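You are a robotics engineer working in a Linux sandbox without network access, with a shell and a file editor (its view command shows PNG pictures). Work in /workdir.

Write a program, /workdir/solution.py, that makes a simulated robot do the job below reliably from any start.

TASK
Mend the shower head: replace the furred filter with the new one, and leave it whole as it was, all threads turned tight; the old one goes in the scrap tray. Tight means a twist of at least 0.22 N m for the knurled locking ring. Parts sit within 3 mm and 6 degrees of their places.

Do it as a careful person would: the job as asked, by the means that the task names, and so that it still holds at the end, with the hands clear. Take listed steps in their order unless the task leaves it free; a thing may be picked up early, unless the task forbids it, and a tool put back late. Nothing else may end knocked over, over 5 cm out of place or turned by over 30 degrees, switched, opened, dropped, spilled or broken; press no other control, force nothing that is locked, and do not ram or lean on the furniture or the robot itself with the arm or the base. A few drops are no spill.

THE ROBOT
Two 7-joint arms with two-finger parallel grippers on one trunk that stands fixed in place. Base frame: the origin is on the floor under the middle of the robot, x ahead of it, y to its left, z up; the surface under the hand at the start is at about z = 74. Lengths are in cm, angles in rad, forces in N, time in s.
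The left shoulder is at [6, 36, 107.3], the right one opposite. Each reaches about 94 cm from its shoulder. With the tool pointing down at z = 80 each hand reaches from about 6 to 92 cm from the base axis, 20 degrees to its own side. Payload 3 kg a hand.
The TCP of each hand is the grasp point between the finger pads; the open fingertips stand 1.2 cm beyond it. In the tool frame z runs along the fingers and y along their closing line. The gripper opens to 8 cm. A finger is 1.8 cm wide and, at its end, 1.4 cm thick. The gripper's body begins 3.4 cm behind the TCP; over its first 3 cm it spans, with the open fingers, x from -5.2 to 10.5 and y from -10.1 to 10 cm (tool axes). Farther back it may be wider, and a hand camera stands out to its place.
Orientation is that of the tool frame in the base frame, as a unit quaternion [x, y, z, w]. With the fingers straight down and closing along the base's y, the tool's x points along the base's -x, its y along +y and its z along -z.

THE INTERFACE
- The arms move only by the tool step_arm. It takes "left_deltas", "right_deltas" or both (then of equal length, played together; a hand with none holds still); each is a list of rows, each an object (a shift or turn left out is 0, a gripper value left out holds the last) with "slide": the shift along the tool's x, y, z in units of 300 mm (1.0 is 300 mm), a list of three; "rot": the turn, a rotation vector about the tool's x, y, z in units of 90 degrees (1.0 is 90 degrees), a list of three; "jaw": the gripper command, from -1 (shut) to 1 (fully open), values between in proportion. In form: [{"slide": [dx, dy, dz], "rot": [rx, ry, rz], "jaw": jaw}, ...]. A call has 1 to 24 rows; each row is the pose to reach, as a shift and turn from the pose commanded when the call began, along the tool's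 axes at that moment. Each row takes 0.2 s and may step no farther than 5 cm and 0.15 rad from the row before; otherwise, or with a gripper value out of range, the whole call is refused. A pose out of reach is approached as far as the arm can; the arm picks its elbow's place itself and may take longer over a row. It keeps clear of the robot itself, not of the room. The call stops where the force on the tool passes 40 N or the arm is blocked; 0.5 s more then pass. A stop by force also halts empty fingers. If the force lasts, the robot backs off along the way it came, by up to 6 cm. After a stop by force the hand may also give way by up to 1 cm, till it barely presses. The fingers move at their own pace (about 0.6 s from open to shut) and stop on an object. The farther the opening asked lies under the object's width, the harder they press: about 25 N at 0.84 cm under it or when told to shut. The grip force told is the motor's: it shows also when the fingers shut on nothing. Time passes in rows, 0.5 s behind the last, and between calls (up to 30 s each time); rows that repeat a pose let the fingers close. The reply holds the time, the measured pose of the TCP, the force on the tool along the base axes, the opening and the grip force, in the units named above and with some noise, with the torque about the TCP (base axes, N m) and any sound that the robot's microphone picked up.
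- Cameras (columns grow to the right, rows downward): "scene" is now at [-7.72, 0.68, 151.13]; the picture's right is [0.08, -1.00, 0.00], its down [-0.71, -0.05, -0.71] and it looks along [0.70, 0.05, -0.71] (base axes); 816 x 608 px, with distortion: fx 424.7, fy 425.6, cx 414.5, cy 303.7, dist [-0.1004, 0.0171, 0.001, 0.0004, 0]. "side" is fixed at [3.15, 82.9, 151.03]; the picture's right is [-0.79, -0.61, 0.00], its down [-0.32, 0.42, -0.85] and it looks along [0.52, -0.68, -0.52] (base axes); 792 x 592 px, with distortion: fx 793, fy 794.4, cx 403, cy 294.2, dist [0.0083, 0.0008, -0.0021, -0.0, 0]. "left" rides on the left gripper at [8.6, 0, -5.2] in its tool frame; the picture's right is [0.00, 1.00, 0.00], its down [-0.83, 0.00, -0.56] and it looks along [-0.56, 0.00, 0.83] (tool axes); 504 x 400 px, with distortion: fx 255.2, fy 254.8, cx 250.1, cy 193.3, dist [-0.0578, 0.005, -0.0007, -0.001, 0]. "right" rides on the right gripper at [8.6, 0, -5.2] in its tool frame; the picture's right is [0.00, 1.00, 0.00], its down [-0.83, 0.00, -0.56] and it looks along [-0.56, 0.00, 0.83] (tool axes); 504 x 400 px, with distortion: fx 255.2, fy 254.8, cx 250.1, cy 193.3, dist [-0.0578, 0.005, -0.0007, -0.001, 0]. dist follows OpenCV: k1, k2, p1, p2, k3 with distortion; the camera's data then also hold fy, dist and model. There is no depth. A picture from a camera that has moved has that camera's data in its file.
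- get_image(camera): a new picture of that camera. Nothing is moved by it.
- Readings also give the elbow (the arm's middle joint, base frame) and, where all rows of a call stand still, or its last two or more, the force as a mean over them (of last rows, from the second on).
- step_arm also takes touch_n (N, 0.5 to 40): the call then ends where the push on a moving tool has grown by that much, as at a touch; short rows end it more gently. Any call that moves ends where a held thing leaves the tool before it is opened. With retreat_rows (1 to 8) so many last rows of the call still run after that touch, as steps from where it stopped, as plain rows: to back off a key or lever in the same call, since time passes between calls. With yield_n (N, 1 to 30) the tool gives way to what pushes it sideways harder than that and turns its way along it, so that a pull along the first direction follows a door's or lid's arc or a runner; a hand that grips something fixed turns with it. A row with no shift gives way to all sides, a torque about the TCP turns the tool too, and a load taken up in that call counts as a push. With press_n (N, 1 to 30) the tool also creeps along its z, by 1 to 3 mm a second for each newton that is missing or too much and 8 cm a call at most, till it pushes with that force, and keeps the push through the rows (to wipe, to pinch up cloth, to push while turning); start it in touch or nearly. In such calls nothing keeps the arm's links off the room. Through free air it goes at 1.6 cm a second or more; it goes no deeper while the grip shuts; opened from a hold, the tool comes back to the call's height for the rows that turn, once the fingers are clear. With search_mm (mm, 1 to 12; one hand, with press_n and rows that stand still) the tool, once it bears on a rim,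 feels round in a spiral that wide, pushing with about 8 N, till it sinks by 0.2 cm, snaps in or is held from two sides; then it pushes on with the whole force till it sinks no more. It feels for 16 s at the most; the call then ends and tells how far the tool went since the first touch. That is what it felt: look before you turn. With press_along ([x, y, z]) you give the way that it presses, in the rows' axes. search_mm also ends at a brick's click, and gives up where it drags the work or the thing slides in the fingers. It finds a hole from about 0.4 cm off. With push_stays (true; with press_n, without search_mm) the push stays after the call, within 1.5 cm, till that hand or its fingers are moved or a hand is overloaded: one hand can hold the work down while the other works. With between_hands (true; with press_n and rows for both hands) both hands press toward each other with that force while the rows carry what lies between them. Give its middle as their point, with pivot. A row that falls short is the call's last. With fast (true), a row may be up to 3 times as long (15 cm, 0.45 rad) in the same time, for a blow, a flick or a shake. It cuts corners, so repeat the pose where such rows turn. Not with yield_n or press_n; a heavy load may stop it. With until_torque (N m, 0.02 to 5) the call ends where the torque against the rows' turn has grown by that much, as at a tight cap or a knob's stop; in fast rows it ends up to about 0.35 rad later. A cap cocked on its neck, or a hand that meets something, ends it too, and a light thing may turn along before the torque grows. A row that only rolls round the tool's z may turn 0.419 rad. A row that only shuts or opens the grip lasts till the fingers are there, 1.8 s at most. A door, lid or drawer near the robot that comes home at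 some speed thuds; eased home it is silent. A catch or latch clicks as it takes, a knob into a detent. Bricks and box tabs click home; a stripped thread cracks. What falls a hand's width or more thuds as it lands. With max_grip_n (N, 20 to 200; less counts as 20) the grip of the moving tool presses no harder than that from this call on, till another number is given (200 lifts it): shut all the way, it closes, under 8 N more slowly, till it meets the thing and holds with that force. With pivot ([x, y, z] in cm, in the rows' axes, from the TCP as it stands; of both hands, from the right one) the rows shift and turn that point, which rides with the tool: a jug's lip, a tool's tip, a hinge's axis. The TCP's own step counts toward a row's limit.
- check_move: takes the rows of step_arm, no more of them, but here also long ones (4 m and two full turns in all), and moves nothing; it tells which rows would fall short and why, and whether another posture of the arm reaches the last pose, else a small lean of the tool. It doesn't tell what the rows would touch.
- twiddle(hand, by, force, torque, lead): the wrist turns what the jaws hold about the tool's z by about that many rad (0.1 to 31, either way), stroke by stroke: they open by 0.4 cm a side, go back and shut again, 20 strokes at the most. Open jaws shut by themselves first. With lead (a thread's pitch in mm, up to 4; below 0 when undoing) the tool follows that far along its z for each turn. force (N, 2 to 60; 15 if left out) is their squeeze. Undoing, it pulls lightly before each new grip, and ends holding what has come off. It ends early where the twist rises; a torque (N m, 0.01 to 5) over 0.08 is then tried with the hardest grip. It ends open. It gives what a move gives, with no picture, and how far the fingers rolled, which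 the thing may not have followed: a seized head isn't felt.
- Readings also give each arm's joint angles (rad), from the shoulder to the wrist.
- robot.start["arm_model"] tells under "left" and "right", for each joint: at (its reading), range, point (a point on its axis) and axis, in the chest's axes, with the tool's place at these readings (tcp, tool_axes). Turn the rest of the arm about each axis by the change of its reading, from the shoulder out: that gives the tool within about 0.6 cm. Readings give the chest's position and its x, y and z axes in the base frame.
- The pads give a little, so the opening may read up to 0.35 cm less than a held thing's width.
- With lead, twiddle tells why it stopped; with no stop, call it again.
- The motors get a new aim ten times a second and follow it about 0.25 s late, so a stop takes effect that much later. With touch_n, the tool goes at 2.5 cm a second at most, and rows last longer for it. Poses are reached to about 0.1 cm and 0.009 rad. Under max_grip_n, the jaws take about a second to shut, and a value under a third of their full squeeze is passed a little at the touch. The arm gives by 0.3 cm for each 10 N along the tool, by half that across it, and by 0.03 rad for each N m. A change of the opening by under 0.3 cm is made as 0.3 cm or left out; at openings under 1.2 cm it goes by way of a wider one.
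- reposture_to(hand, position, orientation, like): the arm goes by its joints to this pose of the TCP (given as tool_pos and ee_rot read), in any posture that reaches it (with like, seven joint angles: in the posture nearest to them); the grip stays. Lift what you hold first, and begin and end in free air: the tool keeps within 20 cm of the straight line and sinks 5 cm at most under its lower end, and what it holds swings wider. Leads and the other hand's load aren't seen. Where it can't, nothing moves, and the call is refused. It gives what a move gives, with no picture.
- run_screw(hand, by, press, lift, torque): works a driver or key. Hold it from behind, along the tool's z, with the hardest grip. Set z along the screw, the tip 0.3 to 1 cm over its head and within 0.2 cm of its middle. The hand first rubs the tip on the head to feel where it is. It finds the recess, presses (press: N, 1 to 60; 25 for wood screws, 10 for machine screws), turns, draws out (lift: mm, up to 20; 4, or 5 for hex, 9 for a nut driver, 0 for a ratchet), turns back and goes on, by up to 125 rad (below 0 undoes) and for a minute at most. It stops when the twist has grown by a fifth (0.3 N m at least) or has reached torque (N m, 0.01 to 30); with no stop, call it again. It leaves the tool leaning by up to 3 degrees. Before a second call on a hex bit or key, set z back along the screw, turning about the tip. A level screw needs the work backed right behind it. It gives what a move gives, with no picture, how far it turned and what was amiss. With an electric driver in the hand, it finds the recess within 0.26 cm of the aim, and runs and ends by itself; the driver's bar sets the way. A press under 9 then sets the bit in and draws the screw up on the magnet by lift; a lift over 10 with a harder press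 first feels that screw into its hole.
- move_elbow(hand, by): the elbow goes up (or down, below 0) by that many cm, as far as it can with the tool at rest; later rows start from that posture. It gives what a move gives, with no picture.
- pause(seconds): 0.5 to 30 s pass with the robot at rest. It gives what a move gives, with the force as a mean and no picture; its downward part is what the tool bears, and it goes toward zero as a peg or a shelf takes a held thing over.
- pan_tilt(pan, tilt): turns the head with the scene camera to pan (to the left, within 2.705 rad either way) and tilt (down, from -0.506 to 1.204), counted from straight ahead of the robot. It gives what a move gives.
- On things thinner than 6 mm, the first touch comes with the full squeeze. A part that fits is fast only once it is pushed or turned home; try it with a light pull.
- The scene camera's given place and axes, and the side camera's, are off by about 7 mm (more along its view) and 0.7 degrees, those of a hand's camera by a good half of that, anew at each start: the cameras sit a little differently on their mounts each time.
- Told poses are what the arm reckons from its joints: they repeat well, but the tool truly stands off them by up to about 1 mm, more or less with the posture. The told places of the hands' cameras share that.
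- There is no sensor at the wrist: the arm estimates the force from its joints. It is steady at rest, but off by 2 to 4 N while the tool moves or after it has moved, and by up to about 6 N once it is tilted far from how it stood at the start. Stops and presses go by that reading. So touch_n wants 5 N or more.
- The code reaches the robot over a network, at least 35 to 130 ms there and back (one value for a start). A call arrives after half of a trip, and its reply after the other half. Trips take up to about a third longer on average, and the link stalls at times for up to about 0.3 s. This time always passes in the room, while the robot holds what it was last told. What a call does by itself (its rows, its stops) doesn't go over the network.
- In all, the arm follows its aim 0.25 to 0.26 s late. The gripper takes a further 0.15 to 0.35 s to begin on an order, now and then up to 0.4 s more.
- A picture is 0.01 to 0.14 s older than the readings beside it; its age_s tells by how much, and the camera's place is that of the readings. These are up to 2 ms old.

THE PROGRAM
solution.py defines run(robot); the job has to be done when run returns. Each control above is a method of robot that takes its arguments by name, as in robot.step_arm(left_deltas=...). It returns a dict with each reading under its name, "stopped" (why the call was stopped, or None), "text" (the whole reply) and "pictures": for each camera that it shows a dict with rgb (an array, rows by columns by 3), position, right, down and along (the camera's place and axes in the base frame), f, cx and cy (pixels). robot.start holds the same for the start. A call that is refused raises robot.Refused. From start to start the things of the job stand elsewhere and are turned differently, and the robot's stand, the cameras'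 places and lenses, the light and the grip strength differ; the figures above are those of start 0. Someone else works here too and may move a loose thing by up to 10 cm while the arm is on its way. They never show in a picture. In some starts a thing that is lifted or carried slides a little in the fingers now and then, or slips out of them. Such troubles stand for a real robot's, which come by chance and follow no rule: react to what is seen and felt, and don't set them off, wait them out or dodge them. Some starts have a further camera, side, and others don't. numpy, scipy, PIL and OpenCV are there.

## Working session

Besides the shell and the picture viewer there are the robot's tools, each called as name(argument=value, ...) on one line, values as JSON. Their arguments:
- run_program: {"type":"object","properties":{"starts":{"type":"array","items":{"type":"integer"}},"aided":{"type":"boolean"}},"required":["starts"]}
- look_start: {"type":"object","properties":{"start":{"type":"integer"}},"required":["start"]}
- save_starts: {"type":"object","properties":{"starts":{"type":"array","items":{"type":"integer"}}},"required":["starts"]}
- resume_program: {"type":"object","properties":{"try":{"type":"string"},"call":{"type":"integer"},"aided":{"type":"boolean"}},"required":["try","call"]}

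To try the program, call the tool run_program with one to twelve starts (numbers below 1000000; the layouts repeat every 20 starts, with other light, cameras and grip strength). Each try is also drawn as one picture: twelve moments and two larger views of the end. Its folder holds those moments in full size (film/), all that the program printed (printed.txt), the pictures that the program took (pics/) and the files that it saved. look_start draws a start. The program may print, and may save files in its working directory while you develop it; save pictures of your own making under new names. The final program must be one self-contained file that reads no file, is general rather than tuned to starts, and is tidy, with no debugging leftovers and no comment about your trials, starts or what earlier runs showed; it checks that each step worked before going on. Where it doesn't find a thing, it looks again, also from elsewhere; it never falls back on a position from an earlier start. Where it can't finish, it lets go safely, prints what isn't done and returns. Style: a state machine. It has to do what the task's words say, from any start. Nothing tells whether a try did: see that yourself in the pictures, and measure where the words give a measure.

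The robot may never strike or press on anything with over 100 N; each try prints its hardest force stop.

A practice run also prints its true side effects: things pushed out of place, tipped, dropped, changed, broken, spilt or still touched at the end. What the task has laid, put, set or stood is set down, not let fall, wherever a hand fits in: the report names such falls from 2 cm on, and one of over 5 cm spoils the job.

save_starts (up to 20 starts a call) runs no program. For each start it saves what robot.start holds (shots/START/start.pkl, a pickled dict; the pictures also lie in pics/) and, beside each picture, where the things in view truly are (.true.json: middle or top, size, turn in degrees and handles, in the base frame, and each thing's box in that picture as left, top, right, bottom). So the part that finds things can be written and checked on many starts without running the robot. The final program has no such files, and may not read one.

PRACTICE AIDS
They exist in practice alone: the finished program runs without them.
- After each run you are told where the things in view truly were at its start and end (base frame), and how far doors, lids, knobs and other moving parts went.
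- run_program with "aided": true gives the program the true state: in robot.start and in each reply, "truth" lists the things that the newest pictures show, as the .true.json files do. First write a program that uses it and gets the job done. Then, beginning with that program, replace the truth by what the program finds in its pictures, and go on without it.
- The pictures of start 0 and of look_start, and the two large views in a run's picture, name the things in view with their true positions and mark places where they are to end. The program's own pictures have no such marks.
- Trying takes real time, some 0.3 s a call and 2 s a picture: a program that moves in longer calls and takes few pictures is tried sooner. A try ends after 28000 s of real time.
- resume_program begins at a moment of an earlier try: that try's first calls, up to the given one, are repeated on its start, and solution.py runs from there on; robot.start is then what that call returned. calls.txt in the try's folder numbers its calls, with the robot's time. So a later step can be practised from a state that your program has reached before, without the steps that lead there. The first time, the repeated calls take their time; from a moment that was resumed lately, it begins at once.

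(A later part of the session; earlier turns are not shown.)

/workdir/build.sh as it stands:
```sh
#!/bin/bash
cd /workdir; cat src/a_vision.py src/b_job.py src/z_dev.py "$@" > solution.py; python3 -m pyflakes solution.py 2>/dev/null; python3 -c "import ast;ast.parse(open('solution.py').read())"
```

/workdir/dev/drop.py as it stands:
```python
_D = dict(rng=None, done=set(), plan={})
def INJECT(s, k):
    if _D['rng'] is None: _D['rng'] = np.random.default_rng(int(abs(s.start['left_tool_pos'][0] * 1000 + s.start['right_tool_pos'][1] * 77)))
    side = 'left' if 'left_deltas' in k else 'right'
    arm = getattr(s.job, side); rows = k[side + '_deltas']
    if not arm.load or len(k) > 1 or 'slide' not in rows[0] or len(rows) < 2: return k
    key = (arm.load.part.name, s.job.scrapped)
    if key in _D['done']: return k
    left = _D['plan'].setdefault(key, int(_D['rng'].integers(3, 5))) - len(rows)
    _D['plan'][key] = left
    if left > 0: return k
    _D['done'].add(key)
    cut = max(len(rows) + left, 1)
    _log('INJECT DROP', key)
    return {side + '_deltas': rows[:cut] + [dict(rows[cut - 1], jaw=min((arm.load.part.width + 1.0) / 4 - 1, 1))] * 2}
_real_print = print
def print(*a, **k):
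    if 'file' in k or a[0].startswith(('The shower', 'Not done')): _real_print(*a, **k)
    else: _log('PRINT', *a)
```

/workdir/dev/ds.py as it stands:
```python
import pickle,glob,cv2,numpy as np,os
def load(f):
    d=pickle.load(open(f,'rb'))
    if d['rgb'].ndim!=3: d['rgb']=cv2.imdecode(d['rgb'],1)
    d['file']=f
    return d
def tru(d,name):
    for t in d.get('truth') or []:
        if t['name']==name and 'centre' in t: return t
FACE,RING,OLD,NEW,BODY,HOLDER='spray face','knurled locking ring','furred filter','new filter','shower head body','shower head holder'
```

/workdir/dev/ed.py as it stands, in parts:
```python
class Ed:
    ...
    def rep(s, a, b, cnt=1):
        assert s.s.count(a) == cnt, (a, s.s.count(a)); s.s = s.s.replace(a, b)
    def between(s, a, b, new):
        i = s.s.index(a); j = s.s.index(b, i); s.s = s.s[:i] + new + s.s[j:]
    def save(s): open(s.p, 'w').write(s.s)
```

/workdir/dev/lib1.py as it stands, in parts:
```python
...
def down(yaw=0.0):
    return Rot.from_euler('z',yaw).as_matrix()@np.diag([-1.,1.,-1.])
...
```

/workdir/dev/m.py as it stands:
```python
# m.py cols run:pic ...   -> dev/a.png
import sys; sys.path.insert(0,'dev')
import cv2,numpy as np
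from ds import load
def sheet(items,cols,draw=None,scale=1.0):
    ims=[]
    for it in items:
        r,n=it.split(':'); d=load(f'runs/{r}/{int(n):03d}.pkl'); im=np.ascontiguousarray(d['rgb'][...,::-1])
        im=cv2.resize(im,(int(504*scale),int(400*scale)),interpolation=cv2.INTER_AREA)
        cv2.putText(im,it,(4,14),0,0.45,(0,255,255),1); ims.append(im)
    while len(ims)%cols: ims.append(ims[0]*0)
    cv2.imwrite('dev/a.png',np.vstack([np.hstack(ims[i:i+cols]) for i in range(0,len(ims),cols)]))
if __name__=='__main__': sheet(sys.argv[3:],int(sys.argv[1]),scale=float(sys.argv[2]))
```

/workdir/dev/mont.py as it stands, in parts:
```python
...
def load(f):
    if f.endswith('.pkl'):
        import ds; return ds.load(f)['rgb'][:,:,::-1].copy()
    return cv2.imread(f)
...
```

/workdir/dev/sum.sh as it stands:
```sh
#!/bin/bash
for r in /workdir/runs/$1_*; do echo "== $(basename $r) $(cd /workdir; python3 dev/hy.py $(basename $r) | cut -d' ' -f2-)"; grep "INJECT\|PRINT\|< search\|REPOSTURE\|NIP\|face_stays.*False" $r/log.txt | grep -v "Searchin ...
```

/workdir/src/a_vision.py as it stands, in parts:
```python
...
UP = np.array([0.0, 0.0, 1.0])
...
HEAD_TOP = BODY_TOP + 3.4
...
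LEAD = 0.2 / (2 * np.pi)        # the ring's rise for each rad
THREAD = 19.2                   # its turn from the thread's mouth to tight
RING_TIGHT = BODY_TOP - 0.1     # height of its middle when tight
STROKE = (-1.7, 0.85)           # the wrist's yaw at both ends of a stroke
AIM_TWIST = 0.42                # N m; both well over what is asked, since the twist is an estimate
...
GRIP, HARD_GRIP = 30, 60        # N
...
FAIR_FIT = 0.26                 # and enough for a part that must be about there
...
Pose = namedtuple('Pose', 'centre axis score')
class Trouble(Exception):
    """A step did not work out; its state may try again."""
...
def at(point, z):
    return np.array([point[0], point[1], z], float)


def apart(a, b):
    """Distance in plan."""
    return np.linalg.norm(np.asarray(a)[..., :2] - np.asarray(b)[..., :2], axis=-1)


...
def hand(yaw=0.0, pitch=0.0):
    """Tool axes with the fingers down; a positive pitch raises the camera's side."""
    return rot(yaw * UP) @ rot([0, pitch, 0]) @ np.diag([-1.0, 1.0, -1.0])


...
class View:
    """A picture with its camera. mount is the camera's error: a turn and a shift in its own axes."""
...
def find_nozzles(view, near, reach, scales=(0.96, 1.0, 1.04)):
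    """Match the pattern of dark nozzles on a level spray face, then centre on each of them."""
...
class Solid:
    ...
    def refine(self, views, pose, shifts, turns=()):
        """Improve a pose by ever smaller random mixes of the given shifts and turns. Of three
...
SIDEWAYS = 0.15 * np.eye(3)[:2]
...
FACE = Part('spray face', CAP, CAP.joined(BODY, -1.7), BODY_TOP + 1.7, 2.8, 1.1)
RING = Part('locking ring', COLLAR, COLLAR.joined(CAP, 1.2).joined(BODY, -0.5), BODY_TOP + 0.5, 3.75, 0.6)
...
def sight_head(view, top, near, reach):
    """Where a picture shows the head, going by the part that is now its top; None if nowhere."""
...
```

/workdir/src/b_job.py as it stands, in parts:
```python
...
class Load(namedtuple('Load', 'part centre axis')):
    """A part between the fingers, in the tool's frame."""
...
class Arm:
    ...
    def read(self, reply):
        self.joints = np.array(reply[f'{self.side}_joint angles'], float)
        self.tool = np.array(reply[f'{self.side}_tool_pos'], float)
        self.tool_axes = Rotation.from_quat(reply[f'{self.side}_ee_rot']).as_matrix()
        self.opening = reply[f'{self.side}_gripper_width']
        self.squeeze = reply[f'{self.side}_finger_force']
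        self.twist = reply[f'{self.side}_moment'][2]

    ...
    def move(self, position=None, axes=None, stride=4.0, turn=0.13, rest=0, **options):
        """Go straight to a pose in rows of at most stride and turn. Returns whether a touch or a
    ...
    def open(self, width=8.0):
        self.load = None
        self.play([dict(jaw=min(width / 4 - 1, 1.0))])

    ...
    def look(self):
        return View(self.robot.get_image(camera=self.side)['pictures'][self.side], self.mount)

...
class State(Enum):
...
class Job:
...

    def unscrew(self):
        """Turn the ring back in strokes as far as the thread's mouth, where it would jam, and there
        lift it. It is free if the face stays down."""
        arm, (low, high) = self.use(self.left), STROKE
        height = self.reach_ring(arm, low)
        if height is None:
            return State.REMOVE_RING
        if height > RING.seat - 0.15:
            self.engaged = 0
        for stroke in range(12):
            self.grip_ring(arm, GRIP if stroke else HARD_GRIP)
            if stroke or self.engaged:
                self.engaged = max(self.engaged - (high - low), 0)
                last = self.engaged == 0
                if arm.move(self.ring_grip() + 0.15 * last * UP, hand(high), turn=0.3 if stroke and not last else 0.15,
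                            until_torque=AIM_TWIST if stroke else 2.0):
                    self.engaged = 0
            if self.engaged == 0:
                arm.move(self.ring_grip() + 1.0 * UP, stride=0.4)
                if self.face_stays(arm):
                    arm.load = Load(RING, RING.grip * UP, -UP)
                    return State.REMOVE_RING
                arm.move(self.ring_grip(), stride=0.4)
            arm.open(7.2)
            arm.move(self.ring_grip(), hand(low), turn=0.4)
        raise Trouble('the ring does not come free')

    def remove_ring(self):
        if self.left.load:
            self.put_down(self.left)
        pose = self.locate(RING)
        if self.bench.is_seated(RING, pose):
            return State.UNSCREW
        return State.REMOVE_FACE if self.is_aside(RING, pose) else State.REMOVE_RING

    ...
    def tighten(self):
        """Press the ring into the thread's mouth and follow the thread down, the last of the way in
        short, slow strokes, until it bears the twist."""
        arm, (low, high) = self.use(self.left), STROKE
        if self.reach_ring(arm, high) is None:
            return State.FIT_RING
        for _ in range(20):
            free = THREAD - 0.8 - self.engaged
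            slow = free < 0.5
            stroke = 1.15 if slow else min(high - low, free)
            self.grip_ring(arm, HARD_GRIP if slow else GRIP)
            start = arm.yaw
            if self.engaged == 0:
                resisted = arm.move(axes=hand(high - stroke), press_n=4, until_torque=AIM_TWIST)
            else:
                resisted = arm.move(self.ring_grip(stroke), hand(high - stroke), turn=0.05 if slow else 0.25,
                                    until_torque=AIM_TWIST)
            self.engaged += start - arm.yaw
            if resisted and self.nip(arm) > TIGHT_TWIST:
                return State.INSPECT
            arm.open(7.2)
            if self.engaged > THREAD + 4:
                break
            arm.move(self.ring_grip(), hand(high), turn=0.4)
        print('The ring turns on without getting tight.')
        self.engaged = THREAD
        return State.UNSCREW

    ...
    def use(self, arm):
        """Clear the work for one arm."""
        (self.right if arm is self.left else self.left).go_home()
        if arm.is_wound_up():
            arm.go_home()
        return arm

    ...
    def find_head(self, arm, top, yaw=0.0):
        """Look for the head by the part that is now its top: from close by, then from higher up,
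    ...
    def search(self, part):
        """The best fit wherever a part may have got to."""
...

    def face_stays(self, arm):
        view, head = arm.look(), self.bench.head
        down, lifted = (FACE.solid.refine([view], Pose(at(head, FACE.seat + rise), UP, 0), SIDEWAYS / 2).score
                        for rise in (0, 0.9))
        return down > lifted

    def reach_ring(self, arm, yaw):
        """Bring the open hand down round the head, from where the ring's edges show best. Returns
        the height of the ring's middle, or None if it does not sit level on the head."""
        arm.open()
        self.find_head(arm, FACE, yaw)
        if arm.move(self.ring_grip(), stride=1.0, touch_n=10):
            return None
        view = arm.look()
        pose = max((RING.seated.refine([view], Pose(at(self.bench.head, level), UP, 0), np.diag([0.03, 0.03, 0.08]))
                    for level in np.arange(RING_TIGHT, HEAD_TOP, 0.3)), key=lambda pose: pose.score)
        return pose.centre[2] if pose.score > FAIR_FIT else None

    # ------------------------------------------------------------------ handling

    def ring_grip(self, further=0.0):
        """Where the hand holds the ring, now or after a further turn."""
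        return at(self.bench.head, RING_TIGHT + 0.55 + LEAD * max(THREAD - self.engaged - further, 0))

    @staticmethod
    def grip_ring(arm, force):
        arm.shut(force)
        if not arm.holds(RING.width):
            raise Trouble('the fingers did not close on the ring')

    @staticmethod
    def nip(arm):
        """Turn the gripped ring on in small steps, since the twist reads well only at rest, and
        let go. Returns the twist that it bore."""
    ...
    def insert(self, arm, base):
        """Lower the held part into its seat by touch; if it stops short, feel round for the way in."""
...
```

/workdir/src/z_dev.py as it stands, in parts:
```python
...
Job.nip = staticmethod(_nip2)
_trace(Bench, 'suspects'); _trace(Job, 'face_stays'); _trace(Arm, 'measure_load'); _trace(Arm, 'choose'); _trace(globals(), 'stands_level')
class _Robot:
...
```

```bash
cd /workdir && cat > dev/f1.py <<'E'
exec(open('dev/s1.py').read().split("if __name__")[0])
import re
for r in sorted(glob.glob('runs/03[2-8]_*')):
    try: L=open(r+'/log.txt').read().split('\n')
    except FileNotFoundError: continue
    k=0
    for i,l in enumerate(L):
        if '= face_stays' in l:
            n=int(re.search(r'pic (\d+)',L[i-1]).group(1)); d=load(f'{r}/{n:03d}.pkl'); v=View(d,d['mount'])
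            T={t['name'].split()[-1]:t for t in d['truth'] or [] if 'centre' in t}
            if 'face' not in T: print(r,n,'no face'); continue
            head=[x for x in L[:i] if 'find_nozzles' in x][-1]; head=np.array(re.search(r'Nozzles\([\d.]+ \[(.*?)\]',head).group(1).split(),float)
            verdict=l.strip().endswith('True'); truth=T['face']['centre'][2]<83.9
            k+=1
            if verdict==truth and k>2 and not truth and k%6: continue
            sc=[FACE.solid.refine([v],Pose(at(head,FACE.seat+z),UP,0),SIDEWAYS/2) for z in (0,0.3,0.6,0.9,1.2)]
            print(r[5:],n,verdict,'WRONG' if verdict!=truth else '',T['face']['centre'][2],T.get('ring',{}).get('centre',[0,0,0])[2],np.array([p.score for p in sc]),'shift',np.array([apart(p.centre,head) for p in sc])[[0,3]])
E
python3 dev/f1.py
```

```text
032_start35 14 True  83.7 83.5 [0.27 0.07 0.1  0.17 0.13] shift [0.11 0.34]
032_start36 14 True  83.7 83.5 [0.29 0.07 0.11 0.1  0.13] shift [0.05 0.08]
032_start37 14 True  83.7 83.5 [0.33 0.1  0.07 0.13 0.17] shift [0.04 0.11]
032_start38 14 True  83.7 83.6 [0.45 0.24 0.15 0.13 0.15] shift [0.13 0.15]
032_start38 19 True  83.7 83.4 [0.34 0.12 0.11 0.11 0.17] shift [0.19 0.04]
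033_start0 14 True  83.7 83.5 [0.29 0.09 0.12 0.17 0.17] shift [0.19 0.3 ]
033_start33 14 True  83.7 83.5 [0.33 0.08 0.07 0.09 0.11] shift [0.04 0.22]
033_start38 14 True  83.7 83.5 [0.45 0.15 0.1  0.13 0.13] shift [0.07 0.14]
033_start6 14 True  83.7 83.5 [0.29 0.09 0.08 0.11 0.11] shift [0.16 0.29]
034_start35 14 True  83.7 83.5 [0.31 0.12 0.1  0.16 0.15] shift [0.14 0.41]
034_start39 14 True  83.7 83.5 [0.36 0.16 0.06 0.11 0.11] shift [0.08 0.19]
034_start40 14 True  83.7 83.6 [0.43 0.11 0.06 0.12 0.14] shift [0.01 0.29]
034_start41 14 True  83.7 83.5 [0.31 0.09 0.08 0.14 0.17] shift [0.19 0.19]
034_start41 19 True  83.7 83.6 [0.25 0.06 0.1  0.12 0.15] shift [0.31 0.3 ]
034_start42 14 True  83.7 83.5 [0.38 0.17 0.06 0.11 0.13] shift [0.1  0.15]
034_start42 19 True  83.7 83.5 [0.35 0.21 0.08 0.13 0.12] shift [0.21 0.28]
034_start43 14 True  83.7 82.5 [0.39 0.2  0.14 0.19 0.2 ] shift [0.16 0.14]
034_start43 19 False WRONG 83.7 83.5 [0.11 0.1  0.1  0.13 0.1 ] shift [0.15 0.12]
034_start43 20 True  83.7 83.6 [0.28 0.13 0.07 0.12 0.12] shift [0.15 0.22]
037_start44 14 True  83.7 83.5 [0.32 0.09 0.1  0.09 0.16] shift [0.09 0.17]
037_start45 14 True  83.7 83.6 [0.38 0.17 0.05 0.13 0.14] shift [0.09 0.25]
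037_start45 19 True  83.7 83.6 [0.33 0.22 0.08 0.11 0.14] shift [0.07 0.23]
037_start46 14 True  83.7 83.5 [0.32 0.09 0.09 0.12 0.15] shift [0.1  0.23]
037_start47 14 True  83.7 83.6 [0.38 0.16 0.07 0.09 0.1 ] shift [0.07 0.15]
038_start48 14 True  83.7 83.6 [0.21 0.08 0.12 0.11 0.17] shift [0.03 0.08]
038_start48 19 False  84.6 83.4 [0.13 0.06 0.23 0.29 0.13] shift [0.31 0.34]
038_start48 23 False  84.7 83.5 [0.12 0.09 0.21 0.34 0.17] shift [0.31 0.24]
038_start48 29 False  84.6 83.4 [0.11 0.08 0.2  0.3  0.14] shift [0.1  0.23]
038_start48 30 True WRONG 84.7 83.5 [0.15 0.13 0.09 0.1  0.13] shift [0.33 0.12]
038_start49 14 True  83.7 83.6 [0.32 0.18 0.07 0.13 0.14] shift [0.11 0.3 ]
038_start49 19 False  84.7 83.5 [0.18 0.1  0.21 0.42 0.13] shift [0.4  0.31]
038_start49 23 False  84.6 83.5 [0.16 0.1  0.13 0.37 0.15] shift [0.09 0.28]
038_start49 29 False  84.6 83.4 [0.12 0.14 0.23 0.38 0.18] shift [0.23 0.31]
038_start49 37 False  84.6 83.5 [0.12 0.15 0.24 0.42 0.15] shift [0.21 0.25]
038_start49 40 True  83.7 83.5 [0.26 0.11 0.15 0.17 0.16] shift [0.03 0.17]
038_start50 14 True  83.7 83.5 [0.37 0.1  0.12 0.13 0.16] shift [0.03 0.08]
038_start50 19 False  84.7 83.5 [0.11 0.09 0.18 0.39 0.19] shift [0.11 0.18]
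038_start50 23 False  84.6 83.4 [0.08 0.14 0.21 0.28 0.19] shift [0.05 0.15]
038_start50 29 False  84.7 83.5 [0.17 0.07 0.23 0.33 0.23] shift [0.34 0.28]
038_start50 36 True  83.7 83.5 [0.34 0.14 0.1  0.07 0.14] shift [0.08 0.06]
038_start51 14 True  83.7 83.6 [0.33 0.1  0.11 0.09 0.13] shift [0.11 0.13]
038_start51 19 False  84.6 83.4 [0.08 0.14 0.23 0.36 0.2 ] shift [0.18 0.21]
038_start51 23 False  84.6 83.4 [0.1  0.12 0.19 0.33 0.2 ] shift [0.26 0.23]
038_start51 29 False  84.6 83.4 [0.11 0.14 0.22 0.32 0.18] shift [0.36 0.14]
038_start51 37 False  84.7 83.5 [0.15 0.09 0.24 0.37 0.24] shift [0.37 0.18]
038_start51 43 False  84.6 83.5 [0.1  0.12 0.23 0.36 0.21] shift [0.07 0.06]
038_start51 51 False  84.6 83.4 [0.09 0.14 0.23 0.36 0.2 ] shift [0.01 0.09]
038_start51 57 False  84.6 83.4 [0.08 0.14 0.22 0.36 0.2 ] shift [0.27 0.17]
038_start51 65 False  84.7 83.5 [0.13 0.11 0.19 0.36 0.2 ] shift [0.32 0.17]
038_start51 71 False  84.8 83.6 [0.13 0.08 0.14 0.25 0.22] shift [0.33 0.38]
038_start51 79 False  84.7 83.5 [0.08 0.1  0.21 0.36 0.18] shift [0.02 0.01]
038_start51 84 True  83.7 83.5 [0.28 0.11 0.15 0.12 0.15] shift [0.24 0.24]
038_start52 14 True  83.7 83.5 [0.39 0.12 0.12 0.11 0.16] shift [0.07 0.09]
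038_start52 19 False  84.7 83.5 [0.19 0.05 0.21 0.26 0.25] shift [0.45 0.22]
038_start52 23 False  84.7 83.5 [0.09 0.1  0.23 0.32 0.22] shift [0.3  0.14]
038_start52 29 False  84.6 83.4 [0.1  0.11 0.18 0.37 0.2 ] shift [0.19 0.07]
038_start52 37 False  84.6 83.4 [0.16 0.09 0.2  0.36 0.19] shift [0.34 0.16]
038_start52 43 False  84.7 83.5 [0.12 0.14 0.21 0.3  0.2 ] shift [0.12 0.22]
038_start52 51 False  84.6 83.4 [0.1  0.11 0.18 0.29 0.18] shift [0.2  0.13]
038_start52 57 False  84.7 83.5 [0.15 0.09 0.13 0.27 0.17] shift [0.22 0.42]
038_start52 65 False  84.7 83.5 [0.17 0.1  0.24 0.29 0.25] shift [0.36 0.31]
038_start52 71 False  84.6 83.5 [0.09 0.13 0.23 0.4  0.19] shift [0.08 0.1 ]
038_start52 79 False  84.7 83.5 [0.09 0.08 0.19 0.34 0.18] shift [0.09 0.07]
038_start52 85 False  84.7 83.5 [0.09 0.1  0.21 0.38 0.2 ] shift [0.21 0.07]
038_start52 93 False  84.6 83.5 [0.1  0.09 0.18 0.36 0.18] shift [0.2  0.04]
038_start52 99 False  84.7 83.6 [0.17 0.11 0.08 0.23 0.18] shift [0.27 0.42]
038_start52 107 False  84.7 83.6 [0.18 0.12 0.11 0.26 0.25] shift [0.39 0.31]
038_start52 113 False  84.7 83.5 [0.16 0.12 0.22 0.33 0.24] shift [0.32 0.18]
038_start52 121 False  84.7 83.5 [0.08 0.11 0.21 0.35 0.2 ] shift [0.17 0.1 ]
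038_start52 127 False  84.5 83.3 [0.09 0.13 0.16 0.24 0.16] shift [0.33 0.28]
038_start52 135 False  84.7 83.5 [0.09 0.09 0.2  0.38 0.19] shift [0.23 0.1 ]
038_start52 141 False  84.6 83.5 [0.08 0.1  0.2  0.34 0.2 ] shift [0.21 0.14]
038_start52 149 False  84.7 83.5 [0.09 0.08 0.18 0.31 0.19] shift [0.28 0.12]
038_start52 155 False  84.6 83.5 [0.13 0.11 0.2  0.38 0.21] shift [0.36 0.09]
038_start52 163 False  84.5 83.3 [0.12 0.24 0.25 0.22 0.19] shift [0.26 0.2 ]
038_start52 169 False  84.7 83.5 [0.08 0.1  0.21 0.33 0.21] shift [0.12 0.13]
038_start52 177 False  84.7 83.5 [0.09 0.1  0.21 0.38 0.21] shift [0.14 0.13]
038_start52 183 False  84.6 83.4 [0.09 0.12 0.2  0.35 0.2 ] shift [0.26 0.17]
038_start52 191 False  84.7 83.5 [0.12 0.11 0.24 0.29 0.21] shift [0.2 0.2]
038_start52 197 False  84.7 83.5 [0.09 0.12 0.24 0.35 0.21] shift [0.11 0.08]
038_start53 14 True  83.7 83.5 [0.37 0.22 0.12 0.13 0.08] shift [0.08 0.31]
038_start53 19 False  84.6 83.5 [0.09 0.12 0.18 0.43 0.21] shift [0.27 0.01]
038_start53 23 False  84.6 83.4 [0.18 0.09 0.13 0.35 0.19] shift [0.25 0.33]
038_start53 25 True WRONG 85.2 84.0 [0.17 0.13 0.1  0.14 0.16] shift [0.09 0.02]
```

```bash
cd /workdir && python3 dev/m.py 3 1.0 038_start48:14 038_start48:19 038_start48:30 034_start43:14 034_start43:19 038_start53:25 && cat > dev/f2.py <<'E'
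exec(open('dev/s1.py').read().split("if __name__")[0])
import re
for r in sorted(glob.glob('runs/03[2-8]_*')):
    try: L=open(r+'/log.txt').read().split('\n')
    except FileNotFoundError: continue
    k=0
    for i,l in enumerate(L):
        if '= face_stays' in l:
            n=int(re.search(r'pic (\d+)',L[i-1]).group(1)); d=load(f'{r}/{n:03d}.pkl'); v=View(d,d['mount'])
            T={t['name'].split()[-1]:t for t in d['truth'] or [] if 'centre' in t}
            head=[x for x in L[:i] if 'find_nozzles' in x][-1]; head=np.array(re.search(r'Nozzles\([\d.]+ \[(.*?)\]',head).group(1).split(),float)
            verdict=l.strip().endswith('True'); truth=T['face']['centre'][2]<83.9
            k+=1
            if verdict==truth and k>2 and not truth and k%12: continue
            sc=[find_nozzles(v,at(head,HEAD_TOP+z),0.6) for z in (0,0.5,0.95)]
            print(r[5:],n,verdict,'WRONG' if verdict!=truth else '',T['face']['centre'][2],np.array([p.score for p in sc]),'shift',np.array([apart(p.centre,head) for p in sc]))
E
python3 dev/f2.py
```

```text
032_start35 14 True  83.7 [0.54 0.31 0.16] shift [0.11 1.13 0.8 ]
032_start36 14 True  83.7 [0.58 0.25 0.15] shift [0.   1.08 0.81]
032_start37 14 True  83.7 [0.64 0.17 0.13] shift [0.04 0.72 0.94]
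032_start38 14 True  83.7 [0.57 0.45 0.13] shift [0.16 0.99 0.4 ]
032_start38 19 True  83.7 [0.56 0.43 0.14] shift [0.24 0.96 0.45]
033_start0 14 True  83.7 [0.62 0.17 0.15] shift [0.13 1.08 0.77]
033_start33 14 True  83.7 [0.6  0.15 0.11] shift [0.09 0.62 0.72]
033_start38 14 True  83.7 [0.57 0.41 0.13] shift [0.11 1.05 0.76]
033_start6 14 True  83.7 [0.58 0.14 0.1 ] shift [0.09 0.65 0.86]
034_start35 14 True  83.7 [0.53 0.39 0.14] shift [0.13 1.13 0.8 ]
034_start39 14 True  83.7 [0.59 0.38 0.14] shift [0.13 1.1  0.76]
034_start40 14 True  83.7 [0.63 0.16 0.12] shift [0.06 1.13 0.99]
034_start41 14 True  83.7 [0.57 0.4  0.15] shift [0.16 1.08 0.86]
034_start41 19 True  83.7 [0.57 0.18 0.16] shift [0.29 0.69 0.39]
034_start42 14 True  83.7 [0.57 0.24 0.11] shift [0.18 1.13 0.99]
034_start42 19 True  83.7 [0.57 0.23 0.09] shift [0.27 1.13 0.86]
034_start43 14 True  83.7 [0.58 0.39 0.12] shift [0.25 1.07 0.82]
034_start43 19 False WRONG 83.7 [0.58 0.18 0.11] shift [0.32 0.52 0.8 ]
034_start43 20 True  83.7 [0.57 0.35 0.12] shift [0.29 1.02 0.88]
037_start44 14 True  83.7 [0.64 0.29 0.15] shift [0.08 1.1  0.28]
037_start45 14 True  83.7 [0.54 0.4  0.15] shift [0.08 1.02 0.84]
037_start45 19 True  83.7 [0.55 0.4  0.15] shift [0.09 0.91 0.95]
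037_start46 14 True  83.7 [0.55 0.44 0.13] shift [0.06 1.08 0.8 ]
037_start47 14 True  83.7 [0.56 0.39 0.14] shift [0.08 1.07 0.57]
038_start48 14 True  83.7 [0.52 0.15 0.11] shift [0.09 0.72 0.74]
038_start48 19 False  84.6 [0.14 0.19 0.24] shift [0.61 0.59 0.32]
038_start48 29 False  84.6 [0.15 0.18 0.31] shift [0.8  0.5  0.23]
038_start48 30 True WRONG 84.7 [0.12 0.18 0.25] shift [0.51 0.79 0.39]
038_start49 14 True  83.7 [0.64 0.35 0.16] shift [0.14 0.99 0.36]
038_start49 19 False  84.7 [0.17 0.19 0.46] shift [0.67 0.28 0.3 ]
038_start49 29 False  84.6 [0.17 0.27 0.41] shift [0.76 0.91 0.36]
038_start49 40 True  83.7 [0.48 0.14 0.12] shift [0.06 0.86 0.68]
038_start50 14 True  83.7 [0.52 0.27 0.12] shift [0.   1.08 0.65]
038_start50 19 False  84.7 [0.18 0.23 0.44] shift [0.2  0.88 0.16]
038_start50 29 False  84.7 [0.15 0.18 0.46] shift [0.77 0.52 0.3 ]
038_start50 36 True  83.7 [0.55 0.19 0.14] shift [0.08 0.94 0.77]
038_start51 14 True  83.7 [0.56 0.21 0.13] shift [0.04 1.13 0.2 ]
038_start51 19 False  84.6 [0.17 0.21 0.44] shift [0.5  0.59 0.26]
038_start51 29 False  84.6 [0.15 0.23 0.44] shift [1.1  0.94 0.32]
038_start51 43 False  84.6 [0.15 0.2  0.46] shift [0.22 0.77 0.11]
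038_start51 57 False  84.6 [0.15 0.22 0.44] shift [0.56 0.53 0.28]
038_start51 71 False  84.8 [0.15 0.16 0.43] shift [0.48 0.96 0.48]
038_start51 84 True  83.7 [0.52 0.16 0.1 ] shift [0.24 0.56 0.22]
038_start52 14 True  83.7 [0.51 0.15 0.12] shift [0.08 0.79 0.83]
038_start52 19 False  84.7 [0.14 0.19 0.31] shift [1.1  0.45 0.16]
038_start52 29 False  84.6 [0.13 0.19 0.39] shift [0.82 0.57 0.18]
038_start52 43 False  84.7 [0.16 0.17 0.34] shift [0.88 0.36 0.25]
038_start52 57 False  84.7 [0.13 0.18 0.27] shift [0.71 0.45 0.49]
038_start52 71 False  84.6 [0.16 0.18 0.34] shift [0.82 0.72 0.25]
038_start52 85 False  84.7 [0.14 0.19 0.36] shift [0.49 0.56 0.09]
038_start52 99 False  84.7 [0.14 0.18 0.32] shift [0.5  0.28 0.48]
038_start52 113 False  84.7 [0.14 0.17 0.33] shift [0.41 0.51 0.22]
038_start52 127 False  84.5 [0.16 0.2  0.35] shift [0.54 0.79 0.52]
038_start52 141 False  84.6 [0.14 0.18 0.33] shift [0.93 0.75 0.23]
038_start52 155 False  84.6 [0.16 0.19 0.38] shift [0.44 0.63 0.06]
038_start52 169 False  84.7 [0.15 0.18 0.35] shift [1.1  0.52 0.06]
038_start52 183 False  84.6 [0.15 0.17 0.37] shift [1.13 0.68 0.26]
038_start52 197 False  84.7 [0.14 0.18 0.37] shift [0.91 0.65 0.11]
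038_start53 14 True  83.7 [0.56 0.43 0.19] shift [0.08 0.96 0.47]
038_start53 19 False  84.6 [0.18 0.25 0.51] shift [0.48 0.79 0.04]
038_start53 25 True WRONG 85.2 [0.14 0.16 0.18] shift [0.82 0.52 0.57]
```

View /workdir/dev/a.png

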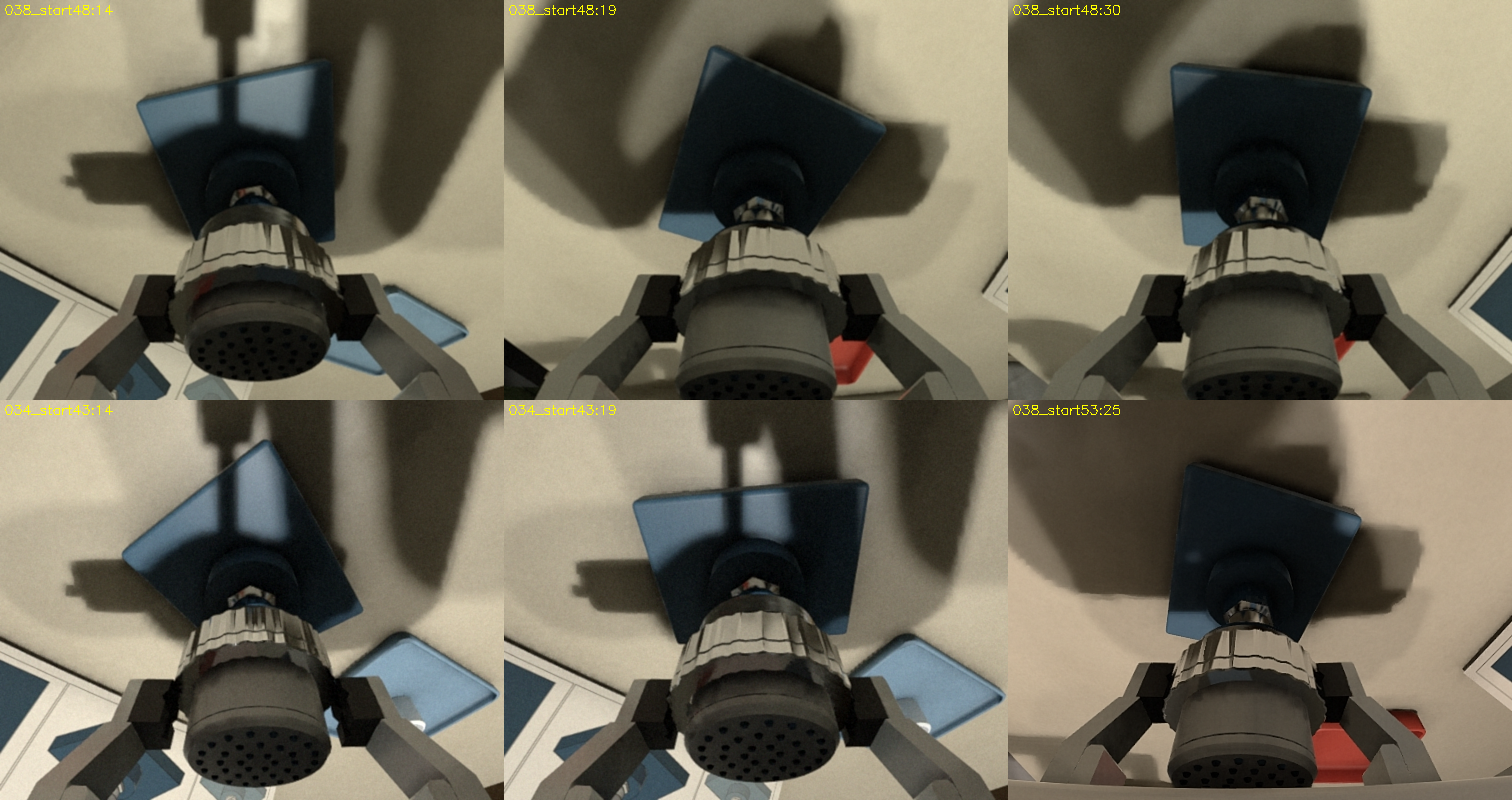

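```bash
cd /workdir && sed -e 's/sc=\[find_nozzles.*/sc=max((RING.seated.refine([v],Pose(at(head,l),UP,0),np.diag([0.03,0.03,0.08])) for l in np.arange(RING_TIGHT,HEAD_TOP,0.3)),key=lambda p:p.score)/' -e "s/print(r\[5:\].*/print(r[5:],n,truth,T['ring']['centre'][2],round(sc.centre[2],2),round(sc.score,2))/" -e 's/k>2 and not truth and k%12/not truth/' dev/f2.py > dev/f3.py && python3 dev/f3.py
```

```text
032_start35 14 True 83.5 83.45 0.47
032_start36 14 True 83.5 83.4 0.45
032_start37 14 True 83.5 83.52 0.48
032_start38 14 True 83.6 83.59 0.46
032_start38 19 True 83.4 83.32 0.39
033_start0 14 True 83.5 83.35 0.41
033_start33 14 True 83.5 83.49 0.4
033_start38 14 True 83.5 83.53 0.41
033_start6 14 True 83.5 83.37 0.38
034_start35 14 True 83.5 83.36 0.43
034_start39 14 True 83.5 83.58 0.41
034_start40 14 True 83.6 83.56 0.39
034_start41 14 True 83.5 83.31 0.4
034_start41 19 True 83.6 83.44 0.35
034_start42 14 True 83.5 83.49 0.43
034_start42 19 True 83.5 83.59 0.45
034_start43 14 True 82.5 82.57 0.39
034_start43 19 True 83.5 84.38 0.22
034_start43 20 True 83.6 83.61 0.44
037_start44 14 True 83.5 83.45 0.39
037_start45 14 True 83.6 83.54 0.39
037_start45 19 True 83.6 83.58 0.41
037_start46 14 True 83.5 83.35 0.36
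037_start47 14 True 83.6 83.5 0.4
038_start48 14 True 83.6 83.46 0.44
038_start48 30 False 83.5 83.66 0.31
038_start49 14 True 83.6 83.69 0.42
038_start49 40 True 83.5 83.35 0.42
038_start50 14 True 83.5 83.47 0.45
038_start50 36 True 83.5 83.51 0.43
038_start51 14 True 83.6 83.34 0.39
038_start51 84 True 83.5 83.35 0.4
038_start52 14 True 83.5 83.43 0.4
038_start53 14 True 83.5 83.54 0.37
038_start53 25 False 84.0 83.94 0.39
```

```bash
cd /workdir && cat > dev/e4.py <<'E'
import sys; sys.path.insert(0,'dev')
from ed import Ed
j=Ed('src/b_job.py')
j.between("    def unscrew(self):","    def remove_ring",'''    def unscrew(self):
        """Turn the ring back in strokes until it lifts off. A ring that has dropped into the thread's
        mouth jams there unless it is first turned a little way in."""
        arm, (low, high) = self.use(self.left), STROKE
        height = self.reach_ring(arm, low)
        if height is None:
            return State.REMOVE_RING
        if height > RING.seat - 0.15 or self.engaged == 0:
            self.engaged = 0
            arm.move(axes=hand(low + 1.4), turn=0.4)
            self.grip_ring(arm, GRIP)
            self.turn_ring(arm, low, 0.15)
        for stroke in range(12):
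            self.grip_ring(arm, GRIP if stroke else HARD_GRIP)
            pace = 0.3 if stroke and self.engaged > high - low else 0.15
            if self.turn_ring(arm, high, pace, AIM_TWIST if stroke else 2.0):
                raise Trouble('the ring jams')
            if self.engaged == 0 and self.ring_lifts_off(arm):
                return State.REMOVE_RING
            arm.open(7.2)
            arm.move(self.ring_grip(), hand(low), turn=0.4)
        raise Trouble('the ring does not come free')

''')
j.between("            start = arm.yaw\n            if self.engaged == 0:","            if resisted and self.nip",'''            resisted = self.turn_ring(arm, high - stroke, 0.05 if slow else 0.25)
''')
j.between("    def face_stays(self, arm):","    def reach_ring",'''    def ring_height(self, view):
        """The height of the ring's middle, or None if it does not sit level round the head."""
        pose = max((RING.seated.refine([view], Pose(at(self.bench.head, level), UP, 0), np.diag([0.03, 0.03, 0.08]))
                    for level in np.arange(RING_TIGHT, HEAD_TOP, 0.3)), key=lambda pose: pose.score)
        return pose.centre[2] if pose.score > FAIR_FIT else None

''')
j.between("    def reach_ring(self","    # ------------------------------------------------------------------ handling",'''    def reach_ring(self, arm, yaw):
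        """Bring the open hand down round the head, from where the ring's edges show best, and
        return the ring's height, if it is there."""
        arm.open()
        self.find_head(arm, FACE, yaw)
        return None if arm.move(self.ring_grip(), stride=1.0, touch_n=10) else self.ring_height(arm.look())

''')
j.rep('''        """Where the hand holds the ring, now or after a further turn."""
        return at(self.bench.head, RING_TIGHT + 0.55 + LEAD * max(THREAD - self.engaged - further, 0))
''','''        """Where the hand holds the ring, now or after a further turn; out of the thread it pulls a little."""
        out = THREAD - self.engaged - further
        return at(self.bench.head, RING_TIGHT + 0.55 + LEAD * np.clip(out, 0, THREAD) + 0.15 * (out > THREAD))
''')
j.rep('''    @staticmethod
    def nip(arm):''','''    def turn_ring(self, arm, yaw, pace, limit=AIM_TWIST):
        """Turn the gripped ring along its thread, or at first press it in. Returns whether its twist
        reached the limit."""
        start = arm.yaw
        if self.engaged == 0 and yaw < start:
            resisted = arm.move(axes=hand(yaw), press_n=4, until_torque=limit)
        else:
            resisted = arm.move(self.ring_grip(start - yaw), hand(yaw), turn=pace, until_torque=limit)
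        self.engaged = max(self.engaged + start - arm.yaw, 0)
        return resisted

    def ring_lifts_off(self, arm):
        """Lift the gripped ring a little. The body stands loose, so the ring is free only if the
        nozzles stay down."""
        arm.move(self.ring_grip() + 1.0 * UP, stride=0.4)
        view = arm.look()
        if sight_head(view, FACE, self.bench.head, 0.6) is None:
            arm.move(self.ring_grip(), stride=0.4)
            return False
        height = self.ring_height(view)
        if height is None or height < RING.seat + 0.4:
            raise Trouble('the ring stays behind as the fingers rise')
        arm.load = Load(RING, (arm.tool[2] - height) * UP, -UP)
        return True

    @staticmethod
    def nip(arm):''')
j.save()
z=Ed('src/z_dev.py'); z.rep("'face_stays'","'ring_lifts_off'"); z.save()
E
python3 dev/e4.py && sed -i 's/face_stays/ring_lifts_off/' dev/sum.sh && sed -n '/def tighten/,/def inspect/p' src/b_job.py && ./build.sh dev/drop.py; dev/sum.sh 038 | cut -c1-220 | sed -n '/start51/,/start52/p'; dev/lg.sh 038_start49 470 590 190
```

```text
    def tighten(self):
        """Press the ring into the thread's mouth and follow the thread down, the last of the way in
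        short, slow strokes, until it bears the twist."""
        arm, (low, high) = self.use(self.left), STROKE
        if self.reach_ring(arm, high) is None:
            return State.FIT_RING
        for _ in range(20):
            free = THREAD - 0.8 - self.engaged
            slow = free < 0.5
            stroke = 1.15 if slow else min(high - low, free)
            self.grip_ring(arm, HARD_GRIP if slow else GRIP)
            resisted = self.turn_ring(arm, high - stroke, 0.05 if slow else 0.25)
            if resisted and self.nip(arm) > TIGHT_TWIST:
                return State.INSPECT
            arm.open(7.2)
            if self.engaged > THREAD + 4:
                break
            arm.move(self.ring_grip(), hand(high), turn=0.4)
        print('The ring turns on without getting tight.')
        self.engaged = THREAD
        return State.UNSCREW

    def inspect(self):
== 038_start51 [('001', -102.0, 81.9), ('027', -98.0, 83.5), ('058', -94.0, 83.4), ('070', -85.0, 83.5), ('071', -78.0, 83.6), ('072', -74.0, 83.5), ('079', -70.0, 83.5)]
 121 DROP locking ring;
 233  the ring does not come free.
 335  the ring does not come free.
 435  the ring does not come free.
 538  the ring does not come free. 650 DROP spray face; 702 DROP furred filter;
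 740 < search -> Pose([ 71.85 -13.12 75.54] lean 90 head -143 s 0.46)
 758  the hand met something on its way to the furred filter.
 778 < search -> Pose([ 71.83 -13.06 75.54] lean 92 head -143 s 0.43)
 794  the hand met something on its way to the furred filter.
 955 < search -> Pose([ 71.83 -13.05 75.51] lean 89 head -143 s 0.46)
1007 < search -> Pose([ 57.28 -24.04 76.31] lean 90 head 91 s 0.49)1032 DROP new filter;1085 DROP spray face;
1106 < search -> Pose([45.09 19.51 75.81] lean 180 head -24 s 0.62)
1160 REPOSTURE left [41.95, 42.01, 103.95] [-0.342, -0.545, 0.171, 2.683, 0.108, 0.998, -0.253] None
1182 < search -> Pose([43.25 12.25 76.44] lean 94 head -108 s 0.46)
1235 REPOSTURE left [42.06, 41.99, 103.98] [-0.34, -0.539, 0.173, 2.679, 0.101, 0.998, -0.25] None1304 DROP locking ring;
1437 NIP 0.58 turn 0.12
1451 PRINT The shower head is mended.
== 038_start52 [('001', -84.0, 81.9), ('020', -79.0, 83.6), ('021', -75.0, 83.4), ('023', -71.0, 83.5), ('040', -67.0, 83.5), ('053', -63.0, 83.5), ('057', -54.0, 83.5), ('058', -49.0, 83.5), ('065', -42.0, 83.5), ('070'
 471.0 #354 . left {'touch_n': 12} [46.72, -10.39, 80.81] F [1.2, 0.3, 0.6] M [-0.03, 0.26, -0.05] w 6.7 0.1
 471.0 #355 pic 61 left body [66.0, -3.0, 79.2] t0 | new [66.0, -3.0, 83.4] t0 | face [46.6, -10.4, 75.7] t0 | ring [49.3, 2.2, 74.8] t0 | fur [58.7, -20.8, 75.8] t0
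 473.4 #356 . left {'touch_n': 10} [46.71, -10.34, 76.76] F [0.8, -0.5, 1.9] M [0.11, 0.12, -0.02] w 6.7 0.1
 475.3 #357 > insert left new filter
 475.3 #357 > find_head left new filter
 475.3 #357 INJECT DROP ('spray face', True)
 477.2 #358 PRINT While trying to fit the spray face: the spray face left the fingers.
 480.3 #361 > fit_face
 480.3 #361 > find_standing spray face [ 46.63 -10.34 79.96]
 481.8 #364 pic 62 left face [46.4, -10.3, 75.7] t0
 481.8 #364 = fit_upright [ 46.63 -10.34 75.7 ] 2 -> [Pose([ 46.52 -10.36 75.7 ] s 0.46)
 481.8 #364 > take left spray face Pose([ 46.52 -10.36 75.7 ] s 0.46)
 481.8 #365 = choose -> Grasp([ 46.52 -10.36 76.8 ] z [ 0. 0. -1.] y [0. 1. 0.])
 490.1 #368 . left {'touch_n': 12} [46.56, -10.38, 80.81] F [0.0, 1.0, 0.4] M [0.02, 0.03, 0.0] w 6.7 0.1
 490.1 #369 pic 63 left 
 492.4 #370 . left {'touch_n': 10} [46.54, -10.32, 76.8] F [-0.2, 1.0, 0.3] M [0.06, 0.04, -0.01] w 6.7 0.1
 494.1 #371 > insert left new filter
 494.1 #371 > find_head left new filter
 498.7 #374 pic 64 left face [67.5, -3.1, 91.3] t1
 498.7 #374 = fit_upright [66.14 -3.03 83.4 ] 1.50 -> [Pose([66.16 -3.05 83.4 ] s 0.72)
 498.7 #374 = measure_load left -> Pose([67.69 -3.07 91.21] lean 1 head 25 s 0.68)
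 505.6 #377 . left {'touch_n': 5} [66.18, -3.08, 85.39] F [1.0, -0.2, 2.0] M [0.12, 0.07, 0.06] w 4.37 23.6 stopped in row 20 (left hand): the force on the tool changed by as much as was ask
 505.6 #378 pic 65 left face [66.0, -3.1, 84.3] t0
 505.6 #378 = measure_load left -> Pose([66.15 -3.08 84.22] lean 1 head 12 s 0.63)
 523.4 #379 . left {'press_n': 8, 'search_mm': 3} [66.33, -3.24, 85.3] F [0.4, 1.2, 6.6] M [0.35, 0.06, 0.05] w 4.36 23.3 the left tool went since the first touch: [0.12, -0.13, -0.11]
 523.4 #380 pic 66 left new [66.0, -3.1, 83.4] t0 | face [66.1, -3.2, 84.3] t1
 523.4 #380 = measure_load left -> Pose([66.27 -3.2 84.21] lean 2 head -16 s 0.62)
 523.4 #380 PRINT While trying to fit the spray face: the spray face does not go into its seat.
 523.4 #380 > put_down left
 525.2 #382 = choose -> Grasp([ 46.65 -10.37 76.84] z [ 0.05 0. -1. ] y [0. 1. 0.])
 532.8 #385 . left {'touch_n': 12} [46.65, -10.43, 78.88] F [0.7, 0.7, 1.0] M [0.07, -0.01, 0.06] w 4.34 23.2
 535.8 #386 . left {'touch_n': 5} [46.69, -10.42, 76.76] F [1.3, -0.2, 1.0] M [0.14, 0.05, -0.06] w 4.34 23.6 stopped in row 12 (left hand): the force on the tool changed by as much as was a
 541.0 #391 > fit_face
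 541.0 #391 > find_standing spray face [ 46.67 -10.39 75.67]
 542.5 #394 pic 67 left face [46.5, -10.4, 75.7] t0
 542.5 #394 = fit_upright [ 46.67 -10.39 75.7 ] 2 -> [Pose([ 46.6 -10.39 75.7 ] s 0.48)
 542.5 #394 > take left spray face Pose([ 46.6 -10.39 75.7 ] s 0.48)
 542.5 #395 = choose -> Grasp([ 46.6 -10.39 76.8 ] z [ 0. 0. -1.] y [0. 1. 0.])
 550.5 #398 . left {'touch_n': 12} [46.57, -10.38, 80.78] F [1.3, -0.3, 0.3] M [-0.04, 0.13, -0.04] w 6.7 0.1
 550.5 #399 pic 68 left 
 553.0 #400 . left {'touch_n': 10} [46.62, -10.38, 76.87] F [0.7, 0.5, 0.8] M [-0.15, 0.01, 0.02] w 6.7 0.1
 554.6 #401 > insert left new filter
 554.6 #401 > find_head left new filter
 559.1 #404 pic 69 left face [67.5, -3.0, 91.3] t0
 559.1 #404 = fit_upright [66.16 -3.05 83.4 ] 1.50 -> [Pose([66.12 -3.04 83.4 ] s 0.72)
 559.1 #404 = measure_load left -> Pose([67.61 -3.02 91.19] lean 1 head 15 s 0.67)
 566.8 #407 . left {'touch_n': 5} [66.15, -3.08, 84.82] F [1.0, 1.1, 1.6] M [-0.09, 0.02, 0.0] w 4.34 23.6 stopped in row 22 (left hand): the force on the tool changed by as much as was aske
 566.8 #408 pic 70 left face [66.0, -3.1, 83.7] t0
 566.8 #408 = measure_load left -> Pose([66.18 -3.04 83.61] lean 1 head -25 s 0.59)
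 570.2 #411 > fit_face
 570.2 #411 > find_standing spray face [66.18 -3.04 83.61]
 572.2 #414 pic 71 left face [66.0, -3.0, 83.7] t0
 572.2 #414 = fit_upright [66.12 -3.04 83.7 ] 1.50 -> [Pose([66.08 -3.04 83.7 ] s 0.53)
 572.2 #414 > fit_ring
 572.2 #414 > find_standing locking ring [49.32 2.12 74.85]
 575.4 #417 pic 72 left 
 575.4 #417 = fit_upright [49.32 2.12 74.85] 2 -> [Pose([49.33 2.14 74.85] s 0.60)]
 575.4 #417 > take left locking ring Pose([49.33 2.14 74.85] s 0.60)
 575.4 #418 = choose -> Grasp([49.33 2.14 75.45] z [ 0. 0. -1.] y [0. 1. 0.])
 583.9 #421 . left {'touch_n': 12} [49.35, 2.15, 79.41] F [1.0, 0.3, 0.2] M [-0.06, 0.11, 0.0] w 7.99 0.0
 583.9 #422 pic 73 left 
 586.3 #423 . left {'touch_n': 10} [49.3, 2.1, 75.48] F [0.2, -0.5, 0.1] M [0.09, 0.06, -0.03] w 7.99 0.0
 587.9 #424 > insert left spray face
 587.9 #424 > find_head left spray face
 587.9 #424 INJECT DROP ('locking ring', True)
 589.7 #425 PRINT While trying to put the locking ring on: the locking ring left the fingers.
```

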